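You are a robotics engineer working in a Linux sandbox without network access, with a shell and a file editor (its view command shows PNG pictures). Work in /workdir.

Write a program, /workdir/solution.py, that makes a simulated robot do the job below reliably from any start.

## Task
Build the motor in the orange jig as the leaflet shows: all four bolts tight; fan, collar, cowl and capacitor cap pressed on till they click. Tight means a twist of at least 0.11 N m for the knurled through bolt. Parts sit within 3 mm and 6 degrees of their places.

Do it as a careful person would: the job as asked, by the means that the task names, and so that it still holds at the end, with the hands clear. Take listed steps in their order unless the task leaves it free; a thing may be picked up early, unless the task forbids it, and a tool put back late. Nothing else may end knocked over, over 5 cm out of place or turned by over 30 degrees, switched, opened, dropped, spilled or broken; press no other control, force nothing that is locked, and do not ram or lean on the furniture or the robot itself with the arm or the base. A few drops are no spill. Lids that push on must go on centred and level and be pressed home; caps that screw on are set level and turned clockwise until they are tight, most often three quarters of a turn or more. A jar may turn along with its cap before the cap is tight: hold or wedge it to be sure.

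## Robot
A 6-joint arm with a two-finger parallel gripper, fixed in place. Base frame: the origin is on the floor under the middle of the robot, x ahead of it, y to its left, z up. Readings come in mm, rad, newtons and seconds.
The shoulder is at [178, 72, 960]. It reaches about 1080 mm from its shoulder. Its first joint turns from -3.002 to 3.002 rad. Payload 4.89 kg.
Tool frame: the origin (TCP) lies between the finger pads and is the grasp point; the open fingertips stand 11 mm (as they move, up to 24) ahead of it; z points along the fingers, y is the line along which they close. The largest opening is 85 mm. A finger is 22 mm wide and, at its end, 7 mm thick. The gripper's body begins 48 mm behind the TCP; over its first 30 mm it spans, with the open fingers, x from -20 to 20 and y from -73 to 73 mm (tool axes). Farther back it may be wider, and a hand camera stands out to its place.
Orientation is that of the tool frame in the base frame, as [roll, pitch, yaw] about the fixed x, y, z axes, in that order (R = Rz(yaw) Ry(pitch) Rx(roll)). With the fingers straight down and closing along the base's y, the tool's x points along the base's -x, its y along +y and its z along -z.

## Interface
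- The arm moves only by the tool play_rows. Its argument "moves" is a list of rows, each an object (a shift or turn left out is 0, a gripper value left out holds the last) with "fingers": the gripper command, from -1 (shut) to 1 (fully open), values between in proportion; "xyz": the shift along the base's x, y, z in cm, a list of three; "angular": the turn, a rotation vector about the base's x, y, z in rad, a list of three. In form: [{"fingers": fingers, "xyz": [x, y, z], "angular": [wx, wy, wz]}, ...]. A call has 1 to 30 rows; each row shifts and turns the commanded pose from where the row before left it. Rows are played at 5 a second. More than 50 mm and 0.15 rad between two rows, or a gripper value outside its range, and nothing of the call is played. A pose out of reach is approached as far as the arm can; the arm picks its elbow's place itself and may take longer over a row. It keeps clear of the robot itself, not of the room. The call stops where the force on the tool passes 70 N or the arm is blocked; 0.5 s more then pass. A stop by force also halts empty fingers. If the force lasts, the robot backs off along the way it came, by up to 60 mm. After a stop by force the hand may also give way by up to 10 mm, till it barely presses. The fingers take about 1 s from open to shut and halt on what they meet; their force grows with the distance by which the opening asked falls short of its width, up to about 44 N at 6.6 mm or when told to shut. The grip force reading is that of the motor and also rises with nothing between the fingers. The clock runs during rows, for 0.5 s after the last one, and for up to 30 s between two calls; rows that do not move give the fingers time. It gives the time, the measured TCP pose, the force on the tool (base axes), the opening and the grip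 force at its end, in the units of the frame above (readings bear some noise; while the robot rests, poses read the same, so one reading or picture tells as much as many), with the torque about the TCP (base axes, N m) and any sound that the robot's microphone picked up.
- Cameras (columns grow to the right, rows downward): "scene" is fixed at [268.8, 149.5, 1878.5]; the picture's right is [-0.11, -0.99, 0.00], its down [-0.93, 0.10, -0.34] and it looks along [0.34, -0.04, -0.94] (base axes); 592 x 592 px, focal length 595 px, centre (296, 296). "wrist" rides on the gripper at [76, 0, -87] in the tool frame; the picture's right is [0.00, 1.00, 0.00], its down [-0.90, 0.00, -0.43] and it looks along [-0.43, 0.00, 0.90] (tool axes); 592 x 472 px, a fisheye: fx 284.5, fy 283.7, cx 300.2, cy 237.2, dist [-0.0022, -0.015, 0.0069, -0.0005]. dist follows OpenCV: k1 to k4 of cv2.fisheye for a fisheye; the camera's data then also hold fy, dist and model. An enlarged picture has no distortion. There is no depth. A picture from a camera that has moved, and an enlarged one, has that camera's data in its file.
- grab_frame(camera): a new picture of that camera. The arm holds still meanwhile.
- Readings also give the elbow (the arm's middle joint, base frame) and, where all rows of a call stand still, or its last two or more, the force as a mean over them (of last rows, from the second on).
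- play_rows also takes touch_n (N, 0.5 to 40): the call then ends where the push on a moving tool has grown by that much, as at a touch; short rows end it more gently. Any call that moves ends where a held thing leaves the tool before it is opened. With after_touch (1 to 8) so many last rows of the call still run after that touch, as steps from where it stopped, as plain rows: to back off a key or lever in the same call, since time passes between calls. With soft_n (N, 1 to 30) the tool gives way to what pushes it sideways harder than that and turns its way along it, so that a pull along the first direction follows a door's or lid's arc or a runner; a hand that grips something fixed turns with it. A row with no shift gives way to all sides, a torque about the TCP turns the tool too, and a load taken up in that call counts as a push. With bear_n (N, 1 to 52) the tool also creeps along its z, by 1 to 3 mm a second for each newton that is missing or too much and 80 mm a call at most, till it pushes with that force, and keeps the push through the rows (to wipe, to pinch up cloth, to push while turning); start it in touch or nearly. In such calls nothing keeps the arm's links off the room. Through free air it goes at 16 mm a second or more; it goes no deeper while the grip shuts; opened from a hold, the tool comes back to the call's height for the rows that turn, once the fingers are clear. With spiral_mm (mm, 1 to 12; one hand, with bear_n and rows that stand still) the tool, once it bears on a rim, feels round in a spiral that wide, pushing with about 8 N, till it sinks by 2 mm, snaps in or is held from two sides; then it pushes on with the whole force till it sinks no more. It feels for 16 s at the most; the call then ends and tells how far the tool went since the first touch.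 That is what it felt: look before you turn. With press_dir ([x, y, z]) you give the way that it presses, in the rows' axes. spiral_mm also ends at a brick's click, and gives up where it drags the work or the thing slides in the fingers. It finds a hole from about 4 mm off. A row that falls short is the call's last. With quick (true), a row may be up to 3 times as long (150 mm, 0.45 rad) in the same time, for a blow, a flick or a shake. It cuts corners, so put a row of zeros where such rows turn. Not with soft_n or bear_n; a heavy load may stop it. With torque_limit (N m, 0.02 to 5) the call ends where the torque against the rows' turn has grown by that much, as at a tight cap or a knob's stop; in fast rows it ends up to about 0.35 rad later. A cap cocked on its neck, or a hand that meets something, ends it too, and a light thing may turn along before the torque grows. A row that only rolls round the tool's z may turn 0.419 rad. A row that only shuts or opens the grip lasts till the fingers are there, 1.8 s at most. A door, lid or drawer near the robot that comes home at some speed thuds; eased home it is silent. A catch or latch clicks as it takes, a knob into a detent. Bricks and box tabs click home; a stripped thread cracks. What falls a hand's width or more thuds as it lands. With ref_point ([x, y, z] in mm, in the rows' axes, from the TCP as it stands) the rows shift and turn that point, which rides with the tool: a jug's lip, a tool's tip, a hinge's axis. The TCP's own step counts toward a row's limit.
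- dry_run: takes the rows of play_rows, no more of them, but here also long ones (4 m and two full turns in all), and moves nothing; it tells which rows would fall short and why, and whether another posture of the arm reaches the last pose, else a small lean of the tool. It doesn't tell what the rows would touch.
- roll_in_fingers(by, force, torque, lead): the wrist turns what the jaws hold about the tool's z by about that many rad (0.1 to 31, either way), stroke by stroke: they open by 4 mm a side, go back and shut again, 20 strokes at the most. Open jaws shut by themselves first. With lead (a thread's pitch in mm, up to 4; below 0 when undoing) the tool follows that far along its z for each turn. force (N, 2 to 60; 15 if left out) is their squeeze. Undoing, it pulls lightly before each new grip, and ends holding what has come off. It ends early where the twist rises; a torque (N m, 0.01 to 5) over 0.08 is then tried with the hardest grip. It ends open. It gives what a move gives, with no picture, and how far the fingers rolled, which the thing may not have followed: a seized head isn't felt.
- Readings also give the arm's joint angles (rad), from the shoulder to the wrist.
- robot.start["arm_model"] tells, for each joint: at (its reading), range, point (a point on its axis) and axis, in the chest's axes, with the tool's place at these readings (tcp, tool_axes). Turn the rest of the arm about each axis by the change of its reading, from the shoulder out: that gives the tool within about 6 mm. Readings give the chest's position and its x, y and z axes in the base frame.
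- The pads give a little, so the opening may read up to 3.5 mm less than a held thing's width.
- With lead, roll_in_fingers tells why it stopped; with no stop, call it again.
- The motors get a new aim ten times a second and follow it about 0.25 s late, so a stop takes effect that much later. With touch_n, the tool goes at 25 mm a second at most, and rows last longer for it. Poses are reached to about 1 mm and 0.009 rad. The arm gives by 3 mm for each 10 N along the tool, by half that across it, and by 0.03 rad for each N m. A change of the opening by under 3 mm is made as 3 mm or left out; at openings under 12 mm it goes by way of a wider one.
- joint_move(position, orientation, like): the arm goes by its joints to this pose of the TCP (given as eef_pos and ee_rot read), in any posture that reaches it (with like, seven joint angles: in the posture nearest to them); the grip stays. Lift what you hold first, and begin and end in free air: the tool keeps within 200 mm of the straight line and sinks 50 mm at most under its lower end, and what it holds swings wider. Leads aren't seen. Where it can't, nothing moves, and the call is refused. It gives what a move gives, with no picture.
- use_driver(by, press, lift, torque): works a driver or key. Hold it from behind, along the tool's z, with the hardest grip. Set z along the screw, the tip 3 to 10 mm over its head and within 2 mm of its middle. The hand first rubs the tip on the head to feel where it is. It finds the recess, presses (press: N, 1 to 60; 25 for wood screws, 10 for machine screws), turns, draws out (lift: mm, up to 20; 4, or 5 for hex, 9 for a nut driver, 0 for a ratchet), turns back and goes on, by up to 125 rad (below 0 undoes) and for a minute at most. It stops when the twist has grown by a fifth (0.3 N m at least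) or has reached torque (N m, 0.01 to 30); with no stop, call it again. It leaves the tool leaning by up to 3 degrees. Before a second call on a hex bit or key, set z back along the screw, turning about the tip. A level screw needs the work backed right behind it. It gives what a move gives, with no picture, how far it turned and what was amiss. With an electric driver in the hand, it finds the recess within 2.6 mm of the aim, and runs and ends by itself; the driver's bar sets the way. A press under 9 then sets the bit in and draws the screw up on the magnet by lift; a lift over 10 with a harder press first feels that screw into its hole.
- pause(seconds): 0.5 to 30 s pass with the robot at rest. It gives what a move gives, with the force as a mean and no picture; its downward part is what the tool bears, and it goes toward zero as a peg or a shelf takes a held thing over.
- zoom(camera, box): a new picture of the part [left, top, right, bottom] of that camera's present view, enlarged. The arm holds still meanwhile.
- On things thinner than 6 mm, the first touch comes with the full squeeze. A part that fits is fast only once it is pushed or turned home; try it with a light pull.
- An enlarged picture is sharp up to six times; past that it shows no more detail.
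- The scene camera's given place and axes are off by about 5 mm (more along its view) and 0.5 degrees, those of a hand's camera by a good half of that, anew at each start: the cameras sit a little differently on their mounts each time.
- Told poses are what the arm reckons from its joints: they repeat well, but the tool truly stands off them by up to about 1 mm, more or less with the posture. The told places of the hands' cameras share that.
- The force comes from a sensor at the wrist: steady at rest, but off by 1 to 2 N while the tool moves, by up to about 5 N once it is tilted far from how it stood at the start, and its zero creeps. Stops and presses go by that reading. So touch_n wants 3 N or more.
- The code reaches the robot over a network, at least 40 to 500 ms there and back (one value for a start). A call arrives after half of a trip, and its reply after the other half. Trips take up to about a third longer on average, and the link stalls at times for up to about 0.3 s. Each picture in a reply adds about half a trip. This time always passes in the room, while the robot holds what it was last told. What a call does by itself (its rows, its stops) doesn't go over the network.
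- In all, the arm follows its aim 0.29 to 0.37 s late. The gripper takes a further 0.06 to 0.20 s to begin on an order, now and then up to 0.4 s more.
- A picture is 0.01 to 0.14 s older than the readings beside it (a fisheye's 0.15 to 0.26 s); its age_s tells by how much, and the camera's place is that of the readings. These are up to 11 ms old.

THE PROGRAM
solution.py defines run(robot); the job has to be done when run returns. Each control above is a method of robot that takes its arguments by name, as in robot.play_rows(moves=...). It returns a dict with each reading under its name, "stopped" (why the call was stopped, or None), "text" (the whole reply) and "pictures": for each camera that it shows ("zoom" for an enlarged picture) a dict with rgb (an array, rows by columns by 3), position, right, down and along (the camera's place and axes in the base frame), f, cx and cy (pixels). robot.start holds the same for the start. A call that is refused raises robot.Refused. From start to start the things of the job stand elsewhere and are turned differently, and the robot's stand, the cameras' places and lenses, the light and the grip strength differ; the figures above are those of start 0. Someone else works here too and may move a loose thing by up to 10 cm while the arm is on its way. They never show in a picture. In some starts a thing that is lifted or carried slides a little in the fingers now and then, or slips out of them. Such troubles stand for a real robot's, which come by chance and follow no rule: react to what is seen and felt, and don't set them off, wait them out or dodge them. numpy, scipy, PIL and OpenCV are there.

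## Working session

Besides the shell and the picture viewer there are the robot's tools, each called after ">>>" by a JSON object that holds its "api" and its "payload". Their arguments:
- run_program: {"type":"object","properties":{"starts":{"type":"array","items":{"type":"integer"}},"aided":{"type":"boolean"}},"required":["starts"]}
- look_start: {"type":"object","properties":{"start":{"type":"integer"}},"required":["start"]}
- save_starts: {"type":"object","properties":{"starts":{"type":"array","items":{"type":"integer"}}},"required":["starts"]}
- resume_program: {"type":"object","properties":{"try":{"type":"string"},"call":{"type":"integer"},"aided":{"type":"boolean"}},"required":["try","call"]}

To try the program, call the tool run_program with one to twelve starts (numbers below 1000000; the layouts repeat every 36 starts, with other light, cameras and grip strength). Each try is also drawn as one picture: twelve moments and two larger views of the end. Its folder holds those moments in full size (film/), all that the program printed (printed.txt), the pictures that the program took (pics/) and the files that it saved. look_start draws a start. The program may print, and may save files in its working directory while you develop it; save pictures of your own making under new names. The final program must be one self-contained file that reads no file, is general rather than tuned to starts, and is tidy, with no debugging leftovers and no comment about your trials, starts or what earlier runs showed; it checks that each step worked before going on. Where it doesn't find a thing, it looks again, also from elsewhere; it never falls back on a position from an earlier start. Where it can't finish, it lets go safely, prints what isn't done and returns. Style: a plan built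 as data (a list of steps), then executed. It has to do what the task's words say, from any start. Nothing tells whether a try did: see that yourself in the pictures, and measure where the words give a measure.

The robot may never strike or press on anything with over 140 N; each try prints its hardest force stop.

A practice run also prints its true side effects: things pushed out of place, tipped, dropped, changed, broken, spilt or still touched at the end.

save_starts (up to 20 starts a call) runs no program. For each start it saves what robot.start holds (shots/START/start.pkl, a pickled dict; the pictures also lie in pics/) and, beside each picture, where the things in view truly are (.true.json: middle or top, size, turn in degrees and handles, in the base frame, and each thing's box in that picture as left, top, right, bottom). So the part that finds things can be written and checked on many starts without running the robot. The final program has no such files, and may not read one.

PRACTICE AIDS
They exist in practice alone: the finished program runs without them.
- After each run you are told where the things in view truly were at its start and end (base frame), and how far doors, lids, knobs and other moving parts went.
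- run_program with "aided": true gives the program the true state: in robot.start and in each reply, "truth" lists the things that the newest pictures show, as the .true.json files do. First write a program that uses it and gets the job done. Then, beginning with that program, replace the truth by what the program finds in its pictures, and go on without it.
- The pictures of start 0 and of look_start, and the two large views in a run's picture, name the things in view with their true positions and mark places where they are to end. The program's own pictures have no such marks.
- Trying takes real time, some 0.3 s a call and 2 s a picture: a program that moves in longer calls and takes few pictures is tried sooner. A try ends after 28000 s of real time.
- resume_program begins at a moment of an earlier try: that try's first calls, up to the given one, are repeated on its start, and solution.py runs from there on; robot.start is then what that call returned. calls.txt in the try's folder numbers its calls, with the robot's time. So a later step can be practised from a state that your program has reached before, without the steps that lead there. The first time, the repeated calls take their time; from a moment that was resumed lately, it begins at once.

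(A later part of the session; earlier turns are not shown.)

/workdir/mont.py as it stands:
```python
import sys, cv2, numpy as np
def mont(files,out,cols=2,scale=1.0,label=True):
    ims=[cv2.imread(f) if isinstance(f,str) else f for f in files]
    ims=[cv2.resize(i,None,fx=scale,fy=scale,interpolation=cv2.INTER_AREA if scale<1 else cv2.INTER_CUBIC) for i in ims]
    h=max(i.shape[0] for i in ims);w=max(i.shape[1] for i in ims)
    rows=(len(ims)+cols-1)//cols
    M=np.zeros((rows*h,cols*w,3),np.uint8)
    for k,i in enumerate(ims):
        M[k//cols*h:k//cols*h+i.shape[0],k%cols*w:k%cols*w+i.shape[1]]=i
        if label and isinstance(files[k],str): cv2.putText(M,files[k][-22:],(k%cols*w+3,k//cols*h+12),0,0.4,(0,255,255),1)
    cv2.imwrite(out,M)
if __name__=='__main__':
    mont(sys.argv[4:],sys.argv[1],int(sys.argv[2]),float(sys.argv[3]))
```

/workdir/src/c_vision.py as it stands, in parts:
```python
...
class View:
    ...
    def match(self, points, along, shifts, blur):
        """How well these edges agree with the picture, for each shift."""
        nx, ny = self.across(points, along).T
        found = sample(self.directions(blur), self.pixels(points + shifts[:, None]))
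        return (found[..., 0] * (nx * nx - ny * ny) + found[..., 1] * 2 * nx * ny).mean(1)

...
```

>>> {"api": "run_program", "payload": {"starts": [4,14,108,109,111,113,115,119,122,124,126,127], "aided": true}}

```text
start 4: the program ran to its end; ended at 1488 s after 832 calls; force stops 0; side effects: none; picture: runs/039_start4/film.png
truly, at the start (base frame, mm): front end shield middle [358.0, 458.0, 749.0], turned 20.0 degrees; ball bearing middle [702.0, 530.0, 744.0], turned -140.0 degrees; teal motor stator middle [371.0, 734.0, 777.0], turned 151.0 degrees; motor rotor middle [591.0, 585.0, 760.0], turned -52.0 degrees; brass spacer sleeve middle [835.0, 381.0, 749.0], turned 102.0 degrees; ball bearing middle [476.0, 388.0, 744.0], turned 152.0 degrees; red fibre washer middle [714.0, 298.0, 755.0], turned -79.0 degrees; rear end shield middle [156.0, 676.0, 750.0], turned -73.0 degrees; white run capacitor middle [675.0, 380.0, 767.0], turned -177.0 degrees; knurled through bolt middle [711.0, 434.0, 790.0], turned -45.0 degrees; knurled through bolt middle [734.0, 412.0, 790.0], turned -45.0 degrees; knurled through bolt middle [757.0, 389.0, 790.0], turned -45.0 degrees; knurled through bolt middle [779.0, 366.0, 790.0], turned -45.0 degrees; white cooling fan middle [448.0, 614.0, 751.0], turned -127.0 degrees; black fan collar middle [570.0, 292.0, 744.0], turned -14.0 degrees; teal fan cowl middle [266.0, 861.0, 769.0], turned 131.0 degrees
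truly, at the end (base frame, mm): front end shield middle [495.0, 523.0, 783.0], turned 45.0 degrees; ball bearing middle [702.0, 530.0, 744.0], turned -140.0 degrees; teal motor stator middle [503.0, 515.0, 819.0], turned -45.0 degrees; motor rotor middle [494.0, 523.0, 826.0], turned 176.0 degrees; red fibre washer middle [714.0, 298.0, 755.0], turned -79.0 degrees; rear end shield middle [156.0, 676.0, 750.0], turned -73.0 degrees; white run capacitor middle [675.0, 380.0, 767.0], turned -177.0 degrees; knurled through bolt middle [711.0, 434.0, 790.0], turned -45.0 degrees; knurled through bolt middle [734.0, 412.0, 790.0], turned -45.0 degrees; knurled through bolt middle [757.0, 389.0, 790.0], turned -45.0 degrees; knurled through bolt middle [779.0, 366.0, 790.0], turned -45.0 degrees; white cooling fan middle [448.0, 614.0, 751.0], turned -127.0 degrees; black fan collar middle [570.0, 292.0, 744.0], turned -14.0 degrees; teal fan cowl middle [266.0, 861.0, 769.0], turned 131.0 degrees; black capacitor cap middle [887.0, 313.0, 747.0], turned -19.0 degrees
sleeve: a part slipped out of the fingers
sleeve: a part slipped out of the fingers
sleeve: not to be seen: sleeve
sleeve: there is no room to take the sleeve
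sleeve: there is no room to take the sleeve
sleeve: not to be seen: sleeve
sleeve: not to be seen: sleeve
sleeve: there is no room to take the sleeve
sleeve: not to be seen: sleeve
sleeve: not to be seen: sleeve
Not done: sleeve, rear bearing, washer, rear shield, capacitor, capacitor cap, hands clear

start 14: the program ran to its end; ended at 612 s after 373 calls; force stops 0; side effects: none; picture: runs/039_start14/film.png
truly, at the start (base frame, mm): front end shield middle [404.0, 578.0, 749.0], turned 85.0 degrees; ball bearing middle [435.0, 458.0, 744.0], turned -131.0 degrees; teal motor stator middle [462.0, 812.0, 777.0], turned 134.0 degrees; motor rotor middle [553.0, 451.0, 760.0], turned -139.0 degrees; brass spacer sleeve middle [840.0, 375.0, 749.0], turned -86.0 degrees; ball bearing middle [530.0, 383.0, 744.0], turned -128.0 degrees; red fibre washer middle [678.0, 364.0, 755.0], turned -19.0 degrees; rear end shield middle [205.0, 774.0, 750.0], turned -15.0 degrees; white run capacitor middle [660.0, 488.0, 767.0], turned 70.0 degrees; knurled through bolt middle [747.0, 540.0, 790.0], turned -45.0 degrees; knurled through bolt middle [769.0, 518.0, 790.0], turned -45.0 degrees; knurled through bolt middle [792.0, 495.0, 790.0], turned -45.0 degrees; knurled through bolt middle [815.0, 472.0, 790.0], turned -45.0 degrees; white cooling fan middle [762.0, 285.0, 751.0], turned 133.0 degrees; black fan collar middle [767.0, 409.0, 744.0], turned 73.0 degrees; teal fan cowl middle [333.0, 958.0, 769.0], turned -165.0 degrees
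truly, at the end (base frame, mm): front end shield middle [531.0, 629.0, 783.0], turned 45.0 degrees; teal motor stator middle [539.0, 622.0, 819.0], turned -45.0 degrees; rear end shield middle [531.0, 630.0, 860.0], turned -45.0 degrees; white run capacitor middle [660.0, 488.0, 767.0], turned 70.0 degrees; knurled through bolt middle [747.0, 540.0, 790.0], turned -45.0 degrees; knurled through bolt middle [769.0, 518.0, 790.0], turned -45.0 degrees; knurled through bolt middle [792.0, 495.0, 790.0], turned -45.0 degrees; knurled through bolt middle [815.0, 472.0, 790.0], turned -45.0 degrees; white cooling fan middle [532.0, 630.0, 884.0], turned 163.0 degrees; black fan collar middle [724.0, 487.0, 749.0], turned 121.0 degrees; teal fan cowl middle [333.0, 958.0, 769.0], turned -165.0 degrees; black capacitor cap middle [734.0, 468.0, 747.0], turned -104.0 degrees
washer: a part slipped out of the fingers
washer: a part slipped out of the fingers
collar: a part slipped out of the fingers
collar: a part slipped out of the fingers
CRASH TypeError("'NoneType' object is not subscriptable")

start 108: the program ran to its end; ended at 1313 s after 421 calls; force stops 0; side effects: none; picture: runs/039_start108/film.png
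truly, at the start (base frame, mm): front end shield middle [555.0, 239.0, 749.0], turned -123.0 degrees; ball bearing middle [782.0, 107.0, 744.0], turned 163.0 degrees; teal motor stator middle [742.0, 222.0, 777.0], turned 80.0 degrees; motor rotor middle [881.0, -272.0, 760.0], turned -8.0 degrees; brass spacer sleeve middle [782.0, -226.0, 749.0], turned -174.0 degrees; ball bearing middle [599.0, -10.0, 744.0], turned 15.0 degrees; red fibre washer middle [521.0, -300.0, 755.0], turned -75.0 degrees; rear end shield middle [556.0, 500.0, 750.0], turned -27.0 degrees; white run capacitor middle [635.0, -345.0, 767.0], turned -75.0 degrees; knurled through bolt middle [710.0, -146.0, 790.0], turned -90.0 degrees; knurled through bolt middle [710.0, -178.0, 790.0], turned -90.0 degrees; knurled through bolt middle [710.0, -210.0, 790.0], turned -90.0 degrees; knurled through bolt middle [710.0, -242.0, 790.0], turned -90.0 degrees; white cooling fan middle [556.0, -172.0, 751.0], turned 92.0 degrees; black fan collar middle [702.0, -5.0, 744.0], turned 35.0 degrees; teal fan cowl middle [712.0, 501.0, 769.0], turned -25.0 degrees
truly, at the end (base frame, mm): front end shield middle [620.0, 70.0, 783.0], turned 180.0 degrees; teal motor stator middle [620.0, 59.0, 819.0], turned -90.0 degrees; rear end shield middle [620.0, 70.0, 860.0], turned -90.0 degrees; knurled through bolt middle [653.0, 37.0, 824.0], turned -62.0 degrees; knurled through bolt middle [653.0, 103.0, 824.0], turned -42.0 degrees; knurled through bolt middle [587.0, 103.0, 824.0], turned -38.0 degrees; knurled through bolt middle [587.0, 37.0, 824.0], turned -89.0 degrees; white cooling fan middle [620.0, 70.0, 884.0], turned 123.0 degrees; teal fan cowl middle [620.0, 70.0, 882.0], turned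 -90.0 degrees; black capacitor cap middle [620.0, 7.0, 846.0], turned -80.0 degrees; motor leaflet middle [939.0, 165.0, 873.0], turned -96.0 degrees; washer rest middle [521.0, -300.0, 747.0], turned -75.0 degrees
The motor is built.

start 109: the program ran to its end; ended at 1307 s after 440 calls; force stops 0; side effects: none; picture: runs/039_start109/film.png
truly, at the start (base frame, mm): front end shield middle [312.0, 525.0, 749.0], turned -60.0 degrees; ball bearing middle [347.0, 610.0, 744.0], turned 49.0 degrees; teal motor stator middle [442.0, 708.0, 777.0], turned 55.0 degrees; motor rotor middle [589.0, 352.0, 760.0], turned 115.0 degrees; brass spacer sleeve middle [857.0, 438.0, 749.0], turned 61.0 degrees; ball bearing middle [666.0, 573.0, 744.0], turned 36.0 degrees; red fibre washer middle [738.0, 279.0, 755.0], turned -56.0 degrees; rear end shield middle [182.0, 691.0, 750.0], turned -39.0 degrees; white run capacitor middle [684.0, 189.0, 767.0], turned -62.0 degrees; knurled through bolt middle [711.0, 434.0, 790.0], turned -45.0 degrees; knurled through bolt middle [734.0, 412.0, 790.0], turned -45.0 degrees; knurled through bolt middle [757.0, 389.0, 790.0], turned -45.0 degrees; knurled through bolt middle [779.0, 366.0, 790.0], turned -45.0 degrees; white cooling fan middle [434.0, 360.0, 751.0], turned -45.0 degrees; black fan collar middle [474.0, 426.0, 744.0], turned -10.0 degrees; teal fan cowl middle [309.0, 821.0, 769.0], turned -119.0 degrees
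truly, at the end (base frame, mm): front end shield middle [495.0, 524.0, 783.0], turned -45.0 degrees; teal motor stator middle [503.0, 516.0, 819.0], turned -45.0 degrees; rear end shield middle [495.0, 524.0, 860.0], turned -45.0 degrees; knurled through bolt middle [542.0, 524.0, 824.0], turned -7.0 degrees; knurled through bolt middle [495.0, 570.0, 824.0], turned 12.0 degrees; knurled through bolt middle [448.0, 524.0, 824.0], turned 3.0 degrees; knurled through bolt middle [495.0, 477.0, 824.0], turned -44.0 degrees; white cooling fan middle [495.0, 524.0, 884.0], turned -30.0 degrees; teal fan cowl middle [495.0, 524.0, 882.0], turned -135.0 degrees; black capacitor cap middle [540.0, 480.0, 846.0], turned 38.0 degrees; washer rest middle [738.0, 279.0, 747.0], turned -56.0 degrees; motor leaflet middle [695.0, 805.0, 873.0], turned -42.0 degrees
The motor is built.

start 111: the program ran to its end; ended at 1512 s after 508 calls; force stops 0; side effects: none; picture: runs/039_start111/film.png
truly, at the start (base frame, mm): front end shield middle [308.0, 516.0, 749.0], turned 133.0 degrees; ball bearing middle [441.0, 392.0, 744.0], turned -148.0 degrees; teal motor stator middle [448.0, 587.0, 777.0], turned -52.0 degrees; motor rotor middle [655.0, 168.0, 760.0], turned -109.0 degrees; brass spacer sleeve middle [606.0, 395.0, 749.0], turned -17.0 degrees; ball bearing middle [678.0, 353.0, 744.0], turned 94.0 degrees; red fibre washer middle [591.0, 204.0, 755.0], turned -40.0 degrees; rear end shield middle [267.0, 649.0, 750.0], turned -165.0 degrees; white run capacitor middle [531.0, 354.0, 767.0], turned 18.0 degrees; knurled through bolt middle [747.0, 399.0, 790.0], turned -45.0 degrees; knurled through bolt middle [769.0, 376.0,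 790.0], turned -45.0 degrees; knurled through bolt middle [792.0, 354.0, 790.0], turned -45.0 degrees; knurled through bolt middle [814.0, 331.0, 790.0], turned -45.0 degrees; white cooling fan middle [629.0, 536.0, 751.0], turned -60.0 degrees; black fan collar middle [794.0, 481.0, 744.0], turned 125.0 degrees; teal fan cowl middle [308.0, 822.0, 769.0], turned 69.0 degrees
truly, at the end (base frame, mm): teal motor stator middle [538.0, 480.0, 819.0], turned -45.0 degrees; rear end shield middle [530.0, 489.0, 860.0], turned 135.0 degrees; knurled through bolt middle [577.0, 488.0, 824.0], turned -16.0 degrees; knurled through bolt middle [530.0, 535.0, 824.0], turned 7.0 degrees; knurled through bolt middle [484.0, 488.0, 824.0], turned 14.0 degrees; knurled through bolt middle [530.0, 442.0, 824.0], turned 31.0 degrees; white cooling fan middle [531.0, 488.0, 884.0], turned 165.0 degrees; teal fan cowl middle [530.0, 489.0, 882.0], turned 45.0 degrees; black capacitor cap middle [575.0, 444.0, 846.0], turned -80.0 degrees; washer rest middle [591.0, 204.0, 747.0], turned -40.0 degrees; motor leaflet middle [744.0, 738.0, 873.0], turned -50.0 degrees
bolt 4: a part slipped out of the fingers
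bolt 4: the bolt is not on its seat
The motor is built.

start 113: the program ran to its end; ended at 1233 s after 421 calls; force stops 0; side effects: none; picture: runs/039_start113/film.png
truly, at the start (base frame, mm): front end shield middle [372.0, 898.0, 749.0], turned -150.0 degrees; ball bearing middle [782.0, 375.0, 744.0], turned 31.0 degrees; teal motor stator middle [406.0, 706.0, 777.0], turned 88.0 degrees; motor rotor middle [891.0, 337.0, 760.0], turned -26.0 degrees; brass spacer sleeve middle [565.0, 459.0, 749.0], turned 133.0 degrees; ball bearing middle [750.0, 276.0, 744.0], turned 103.0 degrees; red fibre washer middle [703.0, 231.0, 755.0], turned -41.0 degrees; rear end shield middle [426.0, 506.0, 750.0], turned 134.0 degrees; white run capacitor middle [712.0, 423.0, 767.0], turned 147.0 degrees; knurled through bolt middle [747.0, 470.0, 790.0], turned -45.0 degrees; knurled through bolt middle [769.0, 447.0, 790.0], turned -45.0 degrees; knurled through bolt middle [792.0, 424.0, 790.0], turned -45.0 degrees; knurled through bolt middle [815.0, 402.0, 790.0], turned -45.0 degrees; white cooling fan middle [625.0, 354.0, 751.0], turned 164.0 degrees; black fan collar middle [669.0, 652.0, 744.0], turned -33.0 degrees; teal fan cowl middle [218.0, 776.0, 769.0], turned -109.0 degrees
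truly, at the end (base frame, mm): teal motor stator middle [539.0, 551.0, 819.0], turned -45.0 degrees; rear end shield middle [531.0, 559.0, 860.0], turned 135.0 degrees; knurled through bolt middle [577.0, 559.0, 824.0], turned -9.0 degrees; knurled through bolt middle [530.0, 606.0, 824.0], turned -8.0 degrees; knurled through bolt middle [484.0, 559.0, 824.0], turned 18.0 degrees; knurled through bolt middle [530.0, 512.0, 824.0], turned -44.0 degrees; white cooling fan middle [530.0, 559.0, 884.0], turned -165.0 degrees; teal fan cowl middle [531.0, 559.0, 882.0], turned -135.0 degrees; black capacitor cap middle [576.0, 514.0, 846.0], turned 48.0 degrees; motor leaflet middle [726.0, 804.0, 873.0], turned -40.0 degrees; washer rest middle [703.0, 231.0, 747.0], turned -41.0 degrees
capacitor: the capacitor is not seen in the fingers
The motor is built.

start 115: the program ran to its end; ended at 1465 s after 587 calls; force stops 0; side effects: none; picture: runs/039_start115/film.png
truly, at the start (base frame, mm): front end shield middle [307.0, 594.0, 749.0], turned 12.0 degrees; ball bearing middle [651.0, 260.0, 744.0], turned 85.0 degrees; teal motor stator middle [376.0, 745.0, 777.0], turned 96.0 degrees; motor rotor middle [605.0, 654.0, 760.0], turned -162.0 degrees; brass spacer sleeve middle [769.0, 504.0, 749.0], turned 168.0 degrees; ball bearing middle [688.0, 548.0, 744.0], turned 100.0 degrees; red fibre washer middle [539.0, 243.0, 755.0], turned -57.0 degrees; rear end shield middle [164.0, 728.0, 750.0], turned -19.0 degrees; white run capacitor middle [657.0, 604.0, 767.0], turned 129.0 degrees; knurled through bolt middle [676.0, 470.0, 790.0], turned -45.0 degrees; knurled through bolt middle [699.0, 447.0, 790.0], turned -45.0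 degrees; knurled through bolt middle [721.0, 424.0, 790.0], turned -45.0 degrees; knurled through bolt middle [744.0, 402.0, 790.0], turned -45.0 degrees; white cooling fan middle [766.0, 305.0, 751.0], turned 5.0 degrees; black fan collar middle [515.0, 623.0, 744.0], turned -107.0 degrees; teal fan cowl middle [314.0, 943.0, 769.0], turned -152.0 degrees
truly, at the end (base frame, mm): teal motor stator middle [467.0, 551.0, 819.0], turned -45.0 degrees; rear end shield middle [459.0, 558.0, 860.0], turned -45.0 degrees; knurled through bolt middle [506.0, 559.0, 824.0], turned -5.0 degrees; knurled through bolt middle [459.0, 605.0, 824.0], turned -12.0 degrees; knurled through bolt middle [413.0, 559.0, 824.0], turned 5.0 degrees; knurled through bolt middle [460.0, 512.0, 824.0], turned -35.0 degrees; white cooling fan middle [459.0, 559.0, 884.0], turned 36.0 degrees; teal fan cowl middle [459.0, 558.0, 882.0], turned -135.0 degrees; black capacitor cap middle [504.0, 514.0, 846.0], turned 5.0 degrees; motor leaflet middle [691.0, 774.0, 873.0], turned -48.0 degrees; washer rest middle [539.0, 243.0, 747.0], turned -57.0 degrees
stator: a part slipped out of the fingers
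fan: a part slipped out of the fingers
cowl: the cowl is not where it was
capacitor cap: the cap does not go in
The motor is built.

start 119: the program ran to its end; ended at 1345 s after 443 calls; force stops 0; side effects: none; picture: runs/039_start119/film.png
truly, at the start (base frame, mm): front end shield middle [343.0, 434.0, 749.0], turned 138.0 degrees; ball bearing middle [602.0, 446.0, 744.0], turned -52.0 degrees; teal motor stator middle [384.0, 652.0, 777.0], turned 165.0 degrees; motor rotor middle [830.0, 204.0, 760.0], turned 156.0 degrees; brass spacer sleeve middle [725.0, 445.0, 749.0], turned -13.0 degrees; ball bearing middle [494.0, 265.0, 744.0], turned -58.0 degrees; red fibre washer middle [541.0, 171.0, 755.0], turned -49.0 degrees; rear end shield middle [148.0, 683.0, 750.0], turned -151.0 degrees; white run capacitor middle [802.0, 324.0, 767.0], turned -115.0 degrees; knurled through bolt middle [711.0, 363.0, 790.0], turned -45.0 degrees; knurled through bolt middle [734.0, 341.0, 790.0], turned -45.0 degrees; knurled through bolt middle [757.0, 318.0, 790.0], turned -45.0 degrees; knurled through bolt middle [779.0, 296.0, 790.0], turned -45.0 degrees; white cooling fan middle [629.0, 294.0, 751.0], turned 165.0 degrees; black fan collar middle [758.0, 402.0, 744.0], turned -143.0 degrees; teal fan cowl middle [327.0, 862.0, 769.0], turned -114.0 degrees
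truly, at the end (base frame, mm): teal motor stator middle [504.0, 445.0, 819.0], turned -45.0 degrees; rear end shield middle [496.0, 453.0, 860.0], turned 135.0 degrees; knurled through bolt middle [542.0, 453.0, 824.0], turned -16.0 degrees; knurled through bolt middle [495.0, 499.0, 824.0], turned -8.0 degrees; knurled through bolt middle [449.0, 453.0, 824.0], turned -5.0 degrees; knurled through bolt middle [495.0, 406.0, 824.0], turned -46.0 degrees; white cooling fan middle [496.0, 453.0, 884.0], turned -180.0 degrees; teal fan cowl middle [496.0, 453.0, 882.0], turned -135.0 degrees; black capacitor cap middle [541.0, 408.0, 846.0], turned -100.0 degrees; motor leaflet middle [730.0, 647.0, 873.0], turned -47.0 degrees; washer rest middle [541.0, 171.0, 747.0], turned -49.0 degrees
capacitor cap: a part slipped out of the fingers
The motor is built.

start 122: the program ran to its end; ended at 1145 s after 427 calls; force stops 0; side effects: none; picture: runs/039_start122/film.png
truly, at the start (base frame, mm): front end shield middle [404.0, 578.0, 749.0], turned 85.0 degrees; ball bearing middle [435.0, 458.0, 744.0], turned -131.0 degrees; teal motor stator middle [462.0, 812.0, 777.0], turned 134.0 degrees; motor rotor middle [553.0, 451.0, 760.0], turned -139.0 degrees; brass spacer sleeve middle [840.0, 375.0, 749.0], turned -86.0 degrees; ball bearing middle [530.0, 383.0, 744.0], turned -128.0 degrees; red fibre washer middle [678.0, 364.0, 755.0], turned -19.0 degrees; rear end shield middle [205.0, 774.0, 750.0], turned -15.0 degrees; white run capacitor middle [660.0, 488.0, 767.0], turned 70.0 degrees; knurled through bolt middle [747.0, 540.0, 790.0], turned -45.0 degrees; knurled through bolt middle [769.0, 518.0, 790.0], turned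 -45.0 degrees; knurled through bolt middle [792.0, 495.0, 790.0], turned -45.0 degrees; knurled through bolt middle [815.0, 472.0, 790.0], turned -45.0 degrees; white cooling fan middle [762.0, 285.0, 751.0], turned 133.0 degrees; black fan collar middle [767.0, 409.0, 744.0], turned 73.0 degrees; teal fan cowl middle [333.0, 958.0, 769.0], turned -165.0 degrees
truly, at the end (base frame, mm): front end shield middle [530.0, 630.0, 783.0], turned 45.0 degrees; teal motor stator middle [538.0, 622.0, 819.0], turned -45.0 degrees; rear end shield middle [531.0, 630.0, 860.0], turned -45.0 degrees; white run capacitor middle [575.0, 585.0, 818.0], turned 175.0 degrees; knurled through bolt middle [577.0, 630.0, 824.0], turned 10.0 degrees; knurled through bolt middle [530.0, 677.0, 824.0], turned 12.0 degrees; knurled through bolt middle [484.0, 630.0, 824.0], turned 1.0 degrees; knurled through bolt middle [530.0, 583.0, 824.0], turned -44.0 degrees; white cooling fan middle [531.0, 630.0, 884.0], turned 163.0 degrees; teal fan cowl middle [531.0, 630.0, 882.0], turned 135.0 degrees; black capacitor cap middle [575.0, 585.0, 846.0], turned 0.0 degrees; motor leaflet middle [737.0, 811.0, 873.0], turned -39.0 degrees; washer rest middle [678.0, 364.0, 747.0], turned -19.0 degrees
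The motor is built.

start 124: the program ran to its end; ended at 1272 s after 462 calls; force stops 0; side effects: none; picture: runs/039_start124/film.png
truly, at the start (base frame, mm): front end shield middle [462.0, 486.0, 749.0], turned -75.0 degrees; ball bearing middle [702.0, 582.0, 744.0], turned -109.0 degrees; teal motor stator middle [516.0, 740.0, 777.0], turned -46.0 degrees; motor rotor middle [969.0, 492.0, 760.0], turned -12.0 degrees; brass spacer sleeve middle [830.0, 362.0, 749.0], turned 140.0 degrees; ball bearing middle [669.0, 304.0, 744.0], turned -118.0 degrees; red fibre washer middle [749.0, 267.0, 755.0], turned -74.0 degrees; rear end shield middle [305.0, 709.0, 750.0], turned -60.0 degrees; white run capacitor middle [718.0, 378.0, 767.0], turned 87.0 degrees; knurled through bolt middle [817.0, 470.0, 790.0], turned -45.0 degrees; knurled through bolt middle [840.0, 447.0, 790.0], turned -45.0 degrees; knurled through bolt middle [863.0, 424.0, 790.0], turned -45.0 degrees; knurled through bolt middle [885.0, 402.0, 790.0], turned -45.0 degrees; white cooling fan middle [651.0, 430.0, 751.0], turned 141.0 degrees; black fan collar middle [696.0, 496.0, 744.0], turned -104.0 degrees; teal fan cowl middle [367.0, 850.0, 769.0], turned 34.0 degrees
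truly, at the end (base frame, mm): front end shield middle [601.0, 559.0, 783.0], turned -45.0 degrees; teal motor stator middle [609.0, 551.0, 819.0], turned -45.0 degrees; rear end shield middle [600.0, 559.0, 860.0], turned -45.0 degrees; knurled through bolt middle [648.0, 559.0, 824.0], turned -13.0 degrees; knurled through bolt middle [601.0, 606.0, 824.0], turned 7.0 degrees; knurled through bolt middle [554.0, 559.0, 824.0], turned 17.0 degrees; knurled through bolt middle [601.0, 512.0, 824.0], turned -45.0 degrees; white cooling fan middle [601.0, 560.0, 884.0], turned 140.0 degrees; teal fan cowl middle [600.0, 559.0, 882.0], turned 45.0 degrees; black capacitor cap middle [646.0, 515.0, 846.0], turned 7.0 degrees; motor leaflet middle [805.0, 785.0, 873.0], turned -43.0 degrees; washer rest middle [749.0, 267.0, 747.0], turned -74.0 degrees
rotor upright in the rack: the rotor did not stay where it was put
The motor is built.

start 126: the program ran to its end; ended at 1253 s after 423 calls; force stops 0; side effects: none; picture: runs/039_start126/film.png
truly, at the start (base frame, mm): front end shield middle [437.0, 507.0, 749.0], turned -89.0 degrees; ball bearing middle [807.0, 288.0, 744.0], turned -131.0 degrees; teal motor stator middle [459.0, 710.0, 777.0], turned 73.0 degrees; motor rotor middle [666.0, 259.0, 760.0], turned 65.0 degrees; brass spacer sleeve middle [914.0, 262.0, 749.0], turned -128.0 degrees; ball bearing middle [788.0, 523.0, 744.0], turned 53.0 degrees; red fibre washer middle [722.0, 219.0, 755.0], turned -48.0 degrees; rear end shield middle [303.0, 600.0, 750.0], turned -97.0 degrees; white run capacitor middle [680.0, 565.0, 767.0], turned -129.0 degrees; knurled through bolt middle [817.0, 399.0, 790.0], turned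 -45.0 degrees; knurled through bolt middle [840.0, 376.0, 790.0], turned -45.0 degrees; knurled through bolt middle [863.0, 354.0, 790.0], turned -45.0 degrees; knurled through bolt middle [885.0, 331.0, 790.0], turned -45.0 degrees; white cooling fan middle [681.0, 420.0, 751.0], turned 7.0 degrees; black fan collar middle [739.0, 347.0, 744.0], turned 46.0 degrees; teal fan cowl middle [332.0, 822.0, 769.0], turned -12.0 degrees
truly, at the end (base frame, mm): rear end shield middle [601.0, 488.0, 860.0], turned -135.0 degrees; knurled through bolt middle [648.0, 488.0, 824.0], turned -15.0 degrees; knurled through bolt middle [601.0, 534.0, 824.0], turned -14.0 degrees; knurled through bolt middle [554.0, 488.0, 824.0], turned -3.0 degrees; knurled through bolt middle [601.0, 441.0, 824.0], turned -49.0 degrees; white cooling fan middle [601.0, 488.0, 884.0], turned -99.0 degrees; teal fan cowl middle [601.0, 488.0, 882.0], turned -45.0 degrees; black capacitor cap middle [646.0, 444.0, 846.0], turned 178.0 degrees; motor leaflet middle [844.0, 671.0, 873.0], turned -44.0 degrees; washer rest middle [722.0, 219.0, 747.0], turned -48.0 degrees
capacitor cap: a part slipped out of the fingers
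The motor is built.

start 127: the program ran to its end; ended at 1180 s after 532 calls; force stops 0; side effects: none; picture: runs/039_start127/film.png
truly, at the start (base frame, mm): front end shield middle [599.0, -48.0, 749.0], turned 7.0 degrees; ball bearing middle [656.0, -522.0, 744.0], turned 107.0 degrees; teal motor stator middle [780.0, -96.0, 777.0], turned 132.0 degrees; motor rotor middle [634.0, -282.0, 760.0], turned -94.0 degrees; brass spacer sleeve middle [693.0, -254.0, 749.0], turned 59.0 degrees; ball bearing middle [686.0, -405.0, 744.0], turned -127.0 degrees; red fibre washer middle [506.0, -494.0, 755.0], turned -66.0 degrees; rear end shield middle [601.0, 111.0, 750.0], turned -150.0 degrees; white run capacitor middle [624.0, -451.0, 767.0], turned 15.0 degrees; knurled through bolt middle [760.0, -396.0, 790.0], turned -90.0 degrees; knurled through bolt middle [760.0, -428.0, 790.0], turned -90.0 degrees; knurled through bolt middle [760.0, -460.0, 790.0], turned -90.0 degrees; knurled through bolt middle [760.0, -492.0, 790.0], turned -90.0 degrees; white cooling fan middle [548.0, -193.0, 751.0], turned -79.0 degrees; black fan collar middle [631.0, -367.0, 744.0], turned 83.0 degrees; teal fan cowl middle [851.0, 154.0, 769.0], turned -85.0 degrees
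truly, at the end (base frame, mm): front end shield middle [599.0, -48.0, 749.0], turned 7.0 degrees; ball bearing middle [656.0, -522.0, 744.0], turned 107.0 degrees; teal motor stator middle [780.0, -96.0, 777.0], turned 132.0 degrees; motor rotor middle [634.0, -282.0, 760.0], turned -94.0 degrees; brass spacer sleeve middle [693.0, -254.0, 749.0], turned 59.0 degrees; ball bearing middle [686.0, -405.0, 744.0], turned -127.0 degrees; red fibre washer middle [506.0, -494.0, 755.0], turned -66.0 degrees; rear end shield middle [601.0, 111.0, 750.0], turned -150.0 degrees; white run capacitor middle [624.0, -451.0, 767.0], turned 15.0 degrees; knurled through bolt middle [760.0, -396.0, 790.0], turned -90.0 degrees; knurled through bolt middle [760.0, -428.0, 790.0], turned -90.0 degrees; knurled through bolt middle [760.0, -460.0, 790.0], turned -90.0 degrees; knurled through bolt middle [760.0, -492.0, 790.0], turned -90.0 degrees; white cooling fan middle [548.0, -193.0, 751.0], turned -79.0 degrees; black fan collar middle [631.0, -367.0, 744.0], turned 83.0 degrees; teal fan cowl middle [851.0, 154.0, 769.0], turned -85.0 degrees
front shield: the front shield is not where it was
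front shield: the front shield is not where it was
front shield: the front shield is not where it was
front shield: the front shield is not where it was
front shield: the front shield is not where it was
front shield: the front shield is not where it was
front shield: the front shield is not where it was
Not done: front shield, front bearing, stator, rotor upright in the rack, rotor, sleeve, rear bearing, washer, rear shield, bolt 1, bolt 2, bolt 3, bolt 4, bolt 1 tight, bolt 3 tight, bolt 2 tight, bolt 4 tight, fan, collar, cowl, capacitor, capacitor cap, hands clear
```

```bash
cd /workdir
f(){ grep -v '^      #\|hold-loose' | cut -c1-175 | awk '!s[$0]++'; }; cat runs/039_start127/log.txt | f | head -75; tail -22 runs/039_start14/log.txt | cut -c1-170
```

```text
== jig at call 0, clock 0.0, real 0, cpu 1
   calibrated [ 1.65 -0.56 -3.81] [ 669.93 -180.24  740.11] 0.95
== parts at call 16, clock 44.6, real 55, cpu 9
   #19 scan rack: moved [-0.04 -0.1   0.07] [-0. -0.  0.] share 1.00 at [ 760.  -342.2    0.1] 
   #20 scan rear shield: moved [ 0.12 -0.55 -0.02] [-0.  -0.  -0.1] share 0.68 at [597.7 -49.4  -0. ] ERR [  -3.3 -160.4    0.1] tilt 0
   #21 scan rear shield: moved [ 0.7  -2.55 -0.01] [-0.  -0.  -0.1] share 0.20 at [955.1  32.6  -0. ] ERR [354.1 -78.4   0.1] tilt 0
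   #22 scan front shield: moved [0.19 0.64 0.03] [-0. -0.  0.] share 0.16 at [1011.  -367.5    0. ] ERR [ 412.  -319.5   -1.9] tilt 0
   #23 scan front shield: moved [1.98 2.86 0.04] [ 0.  -0.   1.3] share 0.21 at [1004.7  -50.2    0. ] ERR [405.7  -2.2  -1.8] tilt 0
   #24 scan front shield: moved [-1.58 -3.26 -0.01] [ 0.  -0.   0.3] share 0.16 at [963.5  30.1  -0. ] ERR [364.5  78.1  -1.9] tilt 0
   #25 scan stator: moved [-0.03 -0.12 -0.09] [-0.  -0.   0.1] share 0.99 at [ 786.6 -105.1   -0.1] ERR [-1.1 -0.5 -0. ] tilt 0
   #26 scan fan: moved [-0.17 -0.08 -0.05] [-0.  0. -0.] share 0.40 at [ 547.4 -194.2   -0.1] ERR [-0.7 -1.2 -0.1] tilt 0
   #27 scan fan: moved [-0.06 -0.9  -0.02] [ 0. -0.  0.] share 0.27 at [ 929.  -336.5   -0. ] ERR [ 381.  -143.5   -0. ] tilt 0
   #28 scan fan: moved [0.17 0.49 0.05] [ 0. -0.  0.] share 0.16 at [ 904.1 -156.6    0. ] ERR [356.1  36.4   0. ] tilt 0
   #29 scan capacitor: moved [-0.02 -0.33 -0.01] [0. 0. 0.] share 0.28 at [ 758.1 -312.    -0. ] ERR [134.  139.    0.6] tilt 0
   #30 scan capacitor: moved [-0.54 -0.27  0.01] [-0.  0. -0.] share 0.30 at [ 844.8 -426.9    0. ] ERR [220.8  24.1   0.6] tilt 0
   #31 scan capacitor: moved [-0.19 -0.57 -0.05] [ 0.  0. -0.] share 0.25 at [ 845.1 -427.1   -0. ] ERR [221.1  23.9   0.6] tilt 0
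   #32 scan rotor: moved [-0.26 -1.49 -0.23] [-0.1 -0.3 -1.1] share 0.84 at [ 713.4 -287.5   20.2] ERR [ 0.7 -0.6 -0.2] tilt 90
   #33 scan bearing: moved [-0.16 -0.38 -0.02] [ 0. -0.  0.] share 1.00 at [ 686.1 -405.4   -0. ] ERR [ 0.1 -0.4  0.6] tilt 0
   #34 scan bearing: moved [-0.16 -0.32 -0.03] [ 0. -0.  0.] share 0.99 at [ 657.  -522.5   -0. ] ERR [ 1.  -0.5  0.6] tilt 0
   #35 scan sleeve: moved [ 0.   -0.19  0.03] [ 0.  0. -0.] share 0.92 at [ 692.4 -254.6    0. ] ERR [-0.6 -0.6  0.6] tilt 0
   #36 scan cap: moved [-0.08 -0.26 -0.04] [-0.  0.  0.] share 0.38 at [ 610.6 -467.7   -0.1] 
   #37 scan cap: moved [-0.36 -0.07 -0.07] [0. 0. 0.] share 0.97 at [ 856.1 -438.6   -0.1] 
   #38 scan collar: moved [-0.06 -0.13  0.  ] [-0. -0. -0.] share 0.99 at [ 631.5 -367.3    0. ] ERR [ 0.5 -0.3  0.6] tilt 0
   #44 size stator: moved [ 0.92  0.22 -0.26] [-0. -0. -0.] share 0.90 at [ 787.5 -104.9   -0.4] ERR [-0.2 -0.3 -0.3] tilt 0
   #50 size rotor: moved [-0.03  0.54  0.23] [0.1 0.3 0. ] share 0.73 at [ 713.4 -287.    20.4] ERR [ 0.7 -0.   0.5] tilt 90
   #53 scan front shield: moved [-0.14 -0.1   0.03] [ 0. -0.  0.] share 0.44 at [600.5 110.3   0.1] ERR [  1.5 158.3  -1.8] tilt 0
   #54 scan front shield: moved [-0.72 -0.06 -0.09] [ 0.1  0.  -0.2] share 0.22 at [ 913.6 -296.2   -0.1] ERR [ 314.6 -248.2   -2. ] tilt 0
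   #55 scan front shield: moved [-1.07  2.   -0.02] [-0.  0. -0.] share 0.25 at [ 952.1 -361.4   -0. ] ERR [ 353.1 -313.4   -1.9] tilt 0
   #56 scan cowl: moved [-0.02 -0.15 -0.05] [-0.  -0.   0.1] share 0.99 at [850.5 152.9  -0.1] ERR [-0.5 -1.1 -0.2] tilt 0
   #57 scan fan: moved [-0.07 -0.17 -0.02] [-0.  0. -0.] share 0.98 at [ 548.2 -194.5    0. ] ERR [ 0.2 -1.5  0. ] tilt 0
   #58 scan capacitor: moved [ 0.05 -0.22 -0.02] [-0. -0.  0.] share 0.39 at [744.1 -57.2  -0. ] ERR [120.1 393.8   0.6] tilt 0
   #59 scan capacitor: moved [0.54 0.47 0.01] [-0.  0. -0.] share 0.35 at [ 644.6 -259.7    0. ] ERR [ 20.6 191.3   0.6] tilt 0
   #60 scan capacitor: moved [-0.69  1.45  0.01] [-0.  0. -0.] share 0.13 at [879.5   8.3   0. ] ERR [255.5 459.3   0.6] tilt 0
   #63 scan front shield: moved [-0.   -0.09 -0.08] [ 0. -0.  0.] share 0.51 at [601.5 110.5  -0.1] ERR [  2.5 158.5  -2. ] tilt 0
   #64 scan capacitor: moved [-2.65  0.47 -0.01] [ 0. -0.  0.] share 0.22 at [815.6 -58.1  -0. ] ERR [191.6 392.9   0.6] tilt 0
   #65 scan capacitor: moved [ 0.13 -2.23 -0.  ] [-0. -0. -0.] share 0.39 at [746.5 -45.8  -0. ] ERR [122.5 405.2   0.6] tilt 0
   #66 scan capacitor: moved [ 0.36  0.69 -0.  ] [-0.  0.  0.] share 0.17 at [881.1  42.3  -0. ] ERR [257.1 493.3   0.6] tilt 0
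   #69 scan front shield: moved [-0.72 -0.06  0.16] [-0.   0.   0.1] share 0.39 at [601.6 111.    0.2] ERR [  2.6 159.   -1.7] tilt 0
   #70 scan front shield: moved [-3.39 -0.81  0.03] [ 0.  -0.   0.2] share 0.17 at [632.5 -45.4   0. ] ERR [33.5  2.6 -1.9] tilt 0
   #71 scan capacitor: moved [ 0.61 -1.98 -0.02] [-0.  0.  0.] share 0.36 at [733.4 -41.3   0. ] ERR [109.4 409.7   0.6] tilt 0
   #72 scan capacitor: moved [-2.71 -2.43 -0.  ] [-0.  0.  0.] share 0.18 at [565.2 -46.3   0. ] ERR [-58.8 404.7   0.6] tilt 0
   #73 scan capacitor: moved [-2.47  0.51 -0.01] [ 0.1 -0.   0. ] share 0.13 at [600.6 163.9  -0. ] ERR [-23.4 614.8   0.6] tilt 0
   #76 scan front shield: moved [-0.43 -1.   -0.13] [-0.  0.  0.] share 0.46 at [600.4 110.8  -0.1] ERR [  1.4 158.8  -2. ] tilt 0
   #77 scan front shield: moved [-0.94 -0.05  0.02] [ 0.   0.  -0.5] share 0.15 at [615.7 -94.2   0. ] ERR [ 16.7 -46.2  -1.9] tilt 0
   #78 scan capacitor: moved [-1.17  0.04  0.02] [-0. -0.  0.] share 0.28 at [ 817.5 -396.4    0. ] ERR [193.4  54.6   0.6] tilt 0
   #79 scan capacitor: moved [-0.24 -2.51 -0.03] [-0. -0. -0.] share 0.26 at [ 634.6 -265.    -0. ] ERR [ 10.6 186.    0.6] tilt 0
   #80 scan capacitor: moved [ 0.61  2.51 -0.01] [-0.  0.  0.] share 0.15 at [ 847.  -129.5   -0. ] ERR [223.  321.5   0.6] tilt 0
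   #83 scan front shield: moved [-0.67 -0.13 -0.11] [-0.   0.   0.2] share 0.12 at [559.4 -50.9  -0.1] ERR [-39.6  -2.9  -2. ] tilt 0
   #84 scan capacitor: moved [-0.42  0.04  0.02] [ 0.  0. -0.] share 0.92 at [ 624.  -451.4    0. ] ERR [ 0.  -0.4  0.6] tilt 0
   #85 scan washer: moved [-0.3   0.    0.04] [-0. -0. -0.] share 0.89 at [ 507.  -494.7   14. ] ERR [ 1.  -0.7  0.1] tilt 0
   #85 rest rest: moved [0. 0. 0.] [0. 0. 0.] share 0.82 at [ 507.  -494.9   -0.2] 
   #90 scan front shield: moved [ 0.25 -1.55 -0.01] [-0.   0.  -0.4] share 0.23 at [ 893.5 -353.8   -0. ] ERR [ 294.5 -305.8   -1.9] tilt 0
   #93 scan front shield: moved [-3.98  4.    0.05] [0.  0.  0.3] share 0.58 at [599.5 110.8   0.1] ERR [  0.5 158.8  -1.8] tilt 0
   #94 scan front shield: moved [ 22.72 -53.08  32.43] [-22.5 -12.8   1.1] share 0.33 at [647.1  16.9  32.4] ERR [46.6 67.5 29.8] tilt 0
   #95 scan front shield: moved [ 0.4  -0.8   0.03] [-0.   0.   0.9] share 0.08 at [594.7 157.6   0. ] ERR [ -4.3 205.6  -1.9] tilt 0
   #98 scan front shield: moved [ 0.03 -0.24  0.04] [-0.   0.   0.1] share 0.52 at [600.5 110.7   0. ] ERR [  1.5 158.7  -1.9] tilt 0
   #101 scan front shield: moved [ 0.13 -0.18 -0.06] [ 0.  -0.   0.1] share 0.48 at [601.3 110.6  -0.1] ERR [  2.3 158.6  -2. ] tilt 0
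   #104 scan front shield: moved [-0.17  0.02  0.23] [-0.   0.   0.1] share 0.44 at [601.5 110.9   0.3] ERR [  2.5 158.9  -1.6] tilt 0
   #107 scan front shield: moved [-0.27 -2.59  3.29] [-0.5 -0.8 -0.2] share 0.42 at [600.3 109.4   3.3] ERR [  1.2 157.5   1.4] tilt 0
   #108 scan front shield: moved [-1.57  2.39  0.05] [0.  0.  0.8] share 0.09 at [458.2 410.6   0. ] ERR [-140.8  458.6   -1.8] tilt 0
   #117 scan front shield: moved [ 1.14 -3.31 -0.04] [ 0.  -0.   0.6] share 0.17 at [ 922.4 -770.4   -0. ] ERR [ 323.4 -722.4   -1.9] tilt 0
   #120 scan front shield: moved [ 2.99 -0.58  6.53] [ 1.4 -1.5 -0.7] share 0.45 at [603.3 109.7   6.5] ERR [  4.1 157.6   4.6] tilt 0
   #123 scan front shield: moved [-0.2   0.13  0.16] [-0.  0. -0.] share 0.50 at [601.5 110.4   0.2] ERR [  2.5 158.4  -1.7] tilt 0
== room in the jig at call 123, clock 254.9, real 409, cpu 71
== front shield at call 123, clock 254.9, real 409, cpu 71
   grasp front shield 0 0 40
   #125 locate front shield: moved [-0.62  0.59  0.29] [0. 0. 0.] share 0.42 at [600.9 111.    0.5] ERR [  1.9 159.   -1.4] tilt 0
!! front shield: the front shield is not where it was
   #129 scan front shield: moved [-0.56 -0.24  0.18] [-0.  0. -0.] share 0.48 at [601.  111.3   0.2] ERR [  2.  159.3  -1.7] tilt 0
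   #132 scan front shield: moved [-0.4  -0.36  0.13] [-0.   0.   0.1] share 0.51 at [600.8 111.3   0.2] ERR [  1.8 159.3  -1.7] tilt 0
   #135 scan front shield: moved [-0.35  0.18  0.2 ] [-0.  0.  0.] share 0.41 at [601.4 110.7   0.2] ERR [  2.4 158.7  -1.7] tilt 0
   #140 scan front shield: moved [-0.13 -0.17  0.03] [0. 0. 0.] share 0.46 at [601.1 110.4   0. ] ERR [  2.2 158.4  -1.9] tilt 0
   #143 scan front shield: moved [-0.04 -0.17 -0.06] [ 0. -0. -0.] share 0.50 at [601.7 110.8  -0.1] ERR [  2.7 158.8  -2. ] tilt 0
   #146 scan front shield: moved [-0.55  0.09  0.11] [ 0.  0. -0.] share 0.38 at [601.6 111.2   0.1] ERR [  2.6 159.2  -1.7] tilt 0
   #149 scan front shield: moved [-0.07 -1.12  1.42] [-0.1 -1.8 -0.5] share 0.46 at [600.7 110.9   1.4] ERR [  1.5 159.   -0.5] tilt 0
  File "/workdir/src/i_job.py", line 64, in do
    self.recover(step)
    ~~~~~~~~~~~~^^^^^^
  File "/workdir/src/i_job.py", line 75, in recover
    self.scout.find_again(thing, self.seat if thing is self.parts.get(step.name) else None)
    ~~~~~~~~~~~~~~~~~~~~~^^^^^^^^^^^^^^^^^^^^^^^^^^^^^^^^^^^^^^^^^^^^^^^^^^^^^^^^^^^^^^^^^^
  File "/workdir/src/h_scout.py", line 200, in find_again
    self.sweep(sought)
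    ~~~~~~~~~~^^^^^^^^
  File "/workdir/src/h_scout.py", line 169, in sweep
    view = self.scan(apply(bench.frame, [*station, 0]), 390, yaw_of(bench.frame) + turned, sought, sure)
  File "/workdir/src/h_scout.py", line 122, in scan
    if not self.size_up(thing):
           ~~~~~~~~~~~~^^^^^^^
  File "/workdir/src/h_scout.py", line 155, in size_up
    flat = laid_flat(shape, at, table)
  File "/workdir/src/e_finder.py", line 19, in laid_flat
    return on_its_side(shape, np.r_[apply(at, [0, 0, shape.toppled[0]])[:2], table], np.arctan2(at[1, 2], at[0, 2]))
                                                     ~~~~~~~~~~~~~^^^
TypeError: 'NoneType' object is not subscriptable

!! CRASH TypeError("'NoneType' object is not subscriptable")
```

```bash
cd /workdir && cat > t29.py <<'E'
import glob,re,collections,numpy as np
D=collections.defaultdict(list)
for f in glob.glob('runs/0[23][0-9]_start*/log.txt'):
    if int(f[5:8])<29: continue
    for l in open(f):
        if l.startswith('== room') : break
        m=re.match(r'\s+#(\d+) scan (.*?): moved \[(.*?)\] .* share (\S+) at \[(.*?)\] ERR \[(.*?)\]',l)
        if m:
            err=np.linalg.norm(np.array(m[6].split(),float)); sh=float(m[4])
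            D[m[2],bool(err<20)].append((sh,f[5:-8].replace('_start','/')+'#'+m[1]))
for k in sorted(D):
    v=sorted(D[k]); s=np.array([a for a,b in v])
    if k[1]: print(k,len(v),'pct',np.percentile(s,[0,10,25,50]).round(2))
    else: print(k,len(v),v[::-1][:5])
E
python3 t29.py; python3 mont.py /tmp/m.png 3 0.7 runs/039_start127/o_020_scan_rear* runs/039_start127/o_063_scan_front* runs/039_start127/o_093_scan_front*
```

```text
('bearing', False) 24 [(0.35, '036/4#29'), (0.33, '038/4#30'), (0.32, '029/5#30'), (0.31, '032/4#30'), (0.31, '029/4#30')]
('bearing', True) 122 pct [0.   0.87 0.94 0.97]
('capacitor', False) 515 [(0.54, '032/17#57'), (0.51, '038/81#46'), (0.5, '038/85#68'), (0.47, '029/11#24'), (0.46, '029/13#54')]
('capacitor', True) 71 pct [0.29 0.41 0.81 0.86]
('collar', False) 101 [(0.58, '039/111#33'), (0.53, '032/2#36'), (0.51, '036/4#58'), (0.49, '039/4#37'), (0.48, '038/4#35')]
('collar', True) 62 pct [0.   0.75 0.86 0.91]
('cowl', False) 14 [(0.45, '036/5#52'), (0.36, '029/5#47'), (0.33, '036/5#62'), (0.32, '029/5#43'), (0.27, '038/74#25')]
('cowl', True) 71 pct [0.15 0.27 0.77 0.93]
('fan', False) 155 [(0.49, '032/19#26'), (0.43, '030/19#24'), (0.41, '029/1#24'), (0.4, '038/14#49'), (0.4, '029/13#25')]
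('fan', True) 74 pct [0.   0.26 0.82 0.94]
('front shield', False) 223 [(0.58, '039/127#93'), (0.52, '039/127#98'), (0.51, '039/127#63'), (0.5, '039/127#123'), (0.48, '039/127#101')]
('front shield', True) 82 pct [0.07 0.24 0.36 0.9 ]
('rear shield', False) 62 [(0.68, '039/127#20'), (0.56, '039/115#21'), (0.49, '036/8#20'), (0.49, '030/8#20'), (0.48, '030/12#20')]
('rear shield', True) 55 pct [0.67 0.79 0.87 0.92]
('rotor', False) 121 [(0.42, '035/48#32'), (0.42, '032/4#27'), (0.39, '039/4#27'), (0.36, '033/48#32'), (0.36, '032/8#59')]
('rotor', True) 68 pct [0.31 0.39 0.56 0.71]
('sleeve', False) 15 [(0.52, '029/6#60'), (0.5, '029/2#34'), (0.48, '029/4#32'), (0.45, '029/6#33'), (0.35, '029/13#34')]
('sleeve', True) 62 pct [0.   0.77 0.88 0.93]
('stator', False) 26 [(0.85, '038/78#23'), (0.85, '032/6#22'), (0.85, '029/6#22'), (0.84, '036/6#22'), (0.38, '033/48#25')]
('stator', True) 66 pct [0.27 0.52 0.85 0.92]
('washer', False) 3 [(0.4, '032/2#32'), (0.35, '037/2#35'), (0.33, '036/2#31')]
('washer', True) 86 pct [0.27 0.38 0.5  0.84]
```

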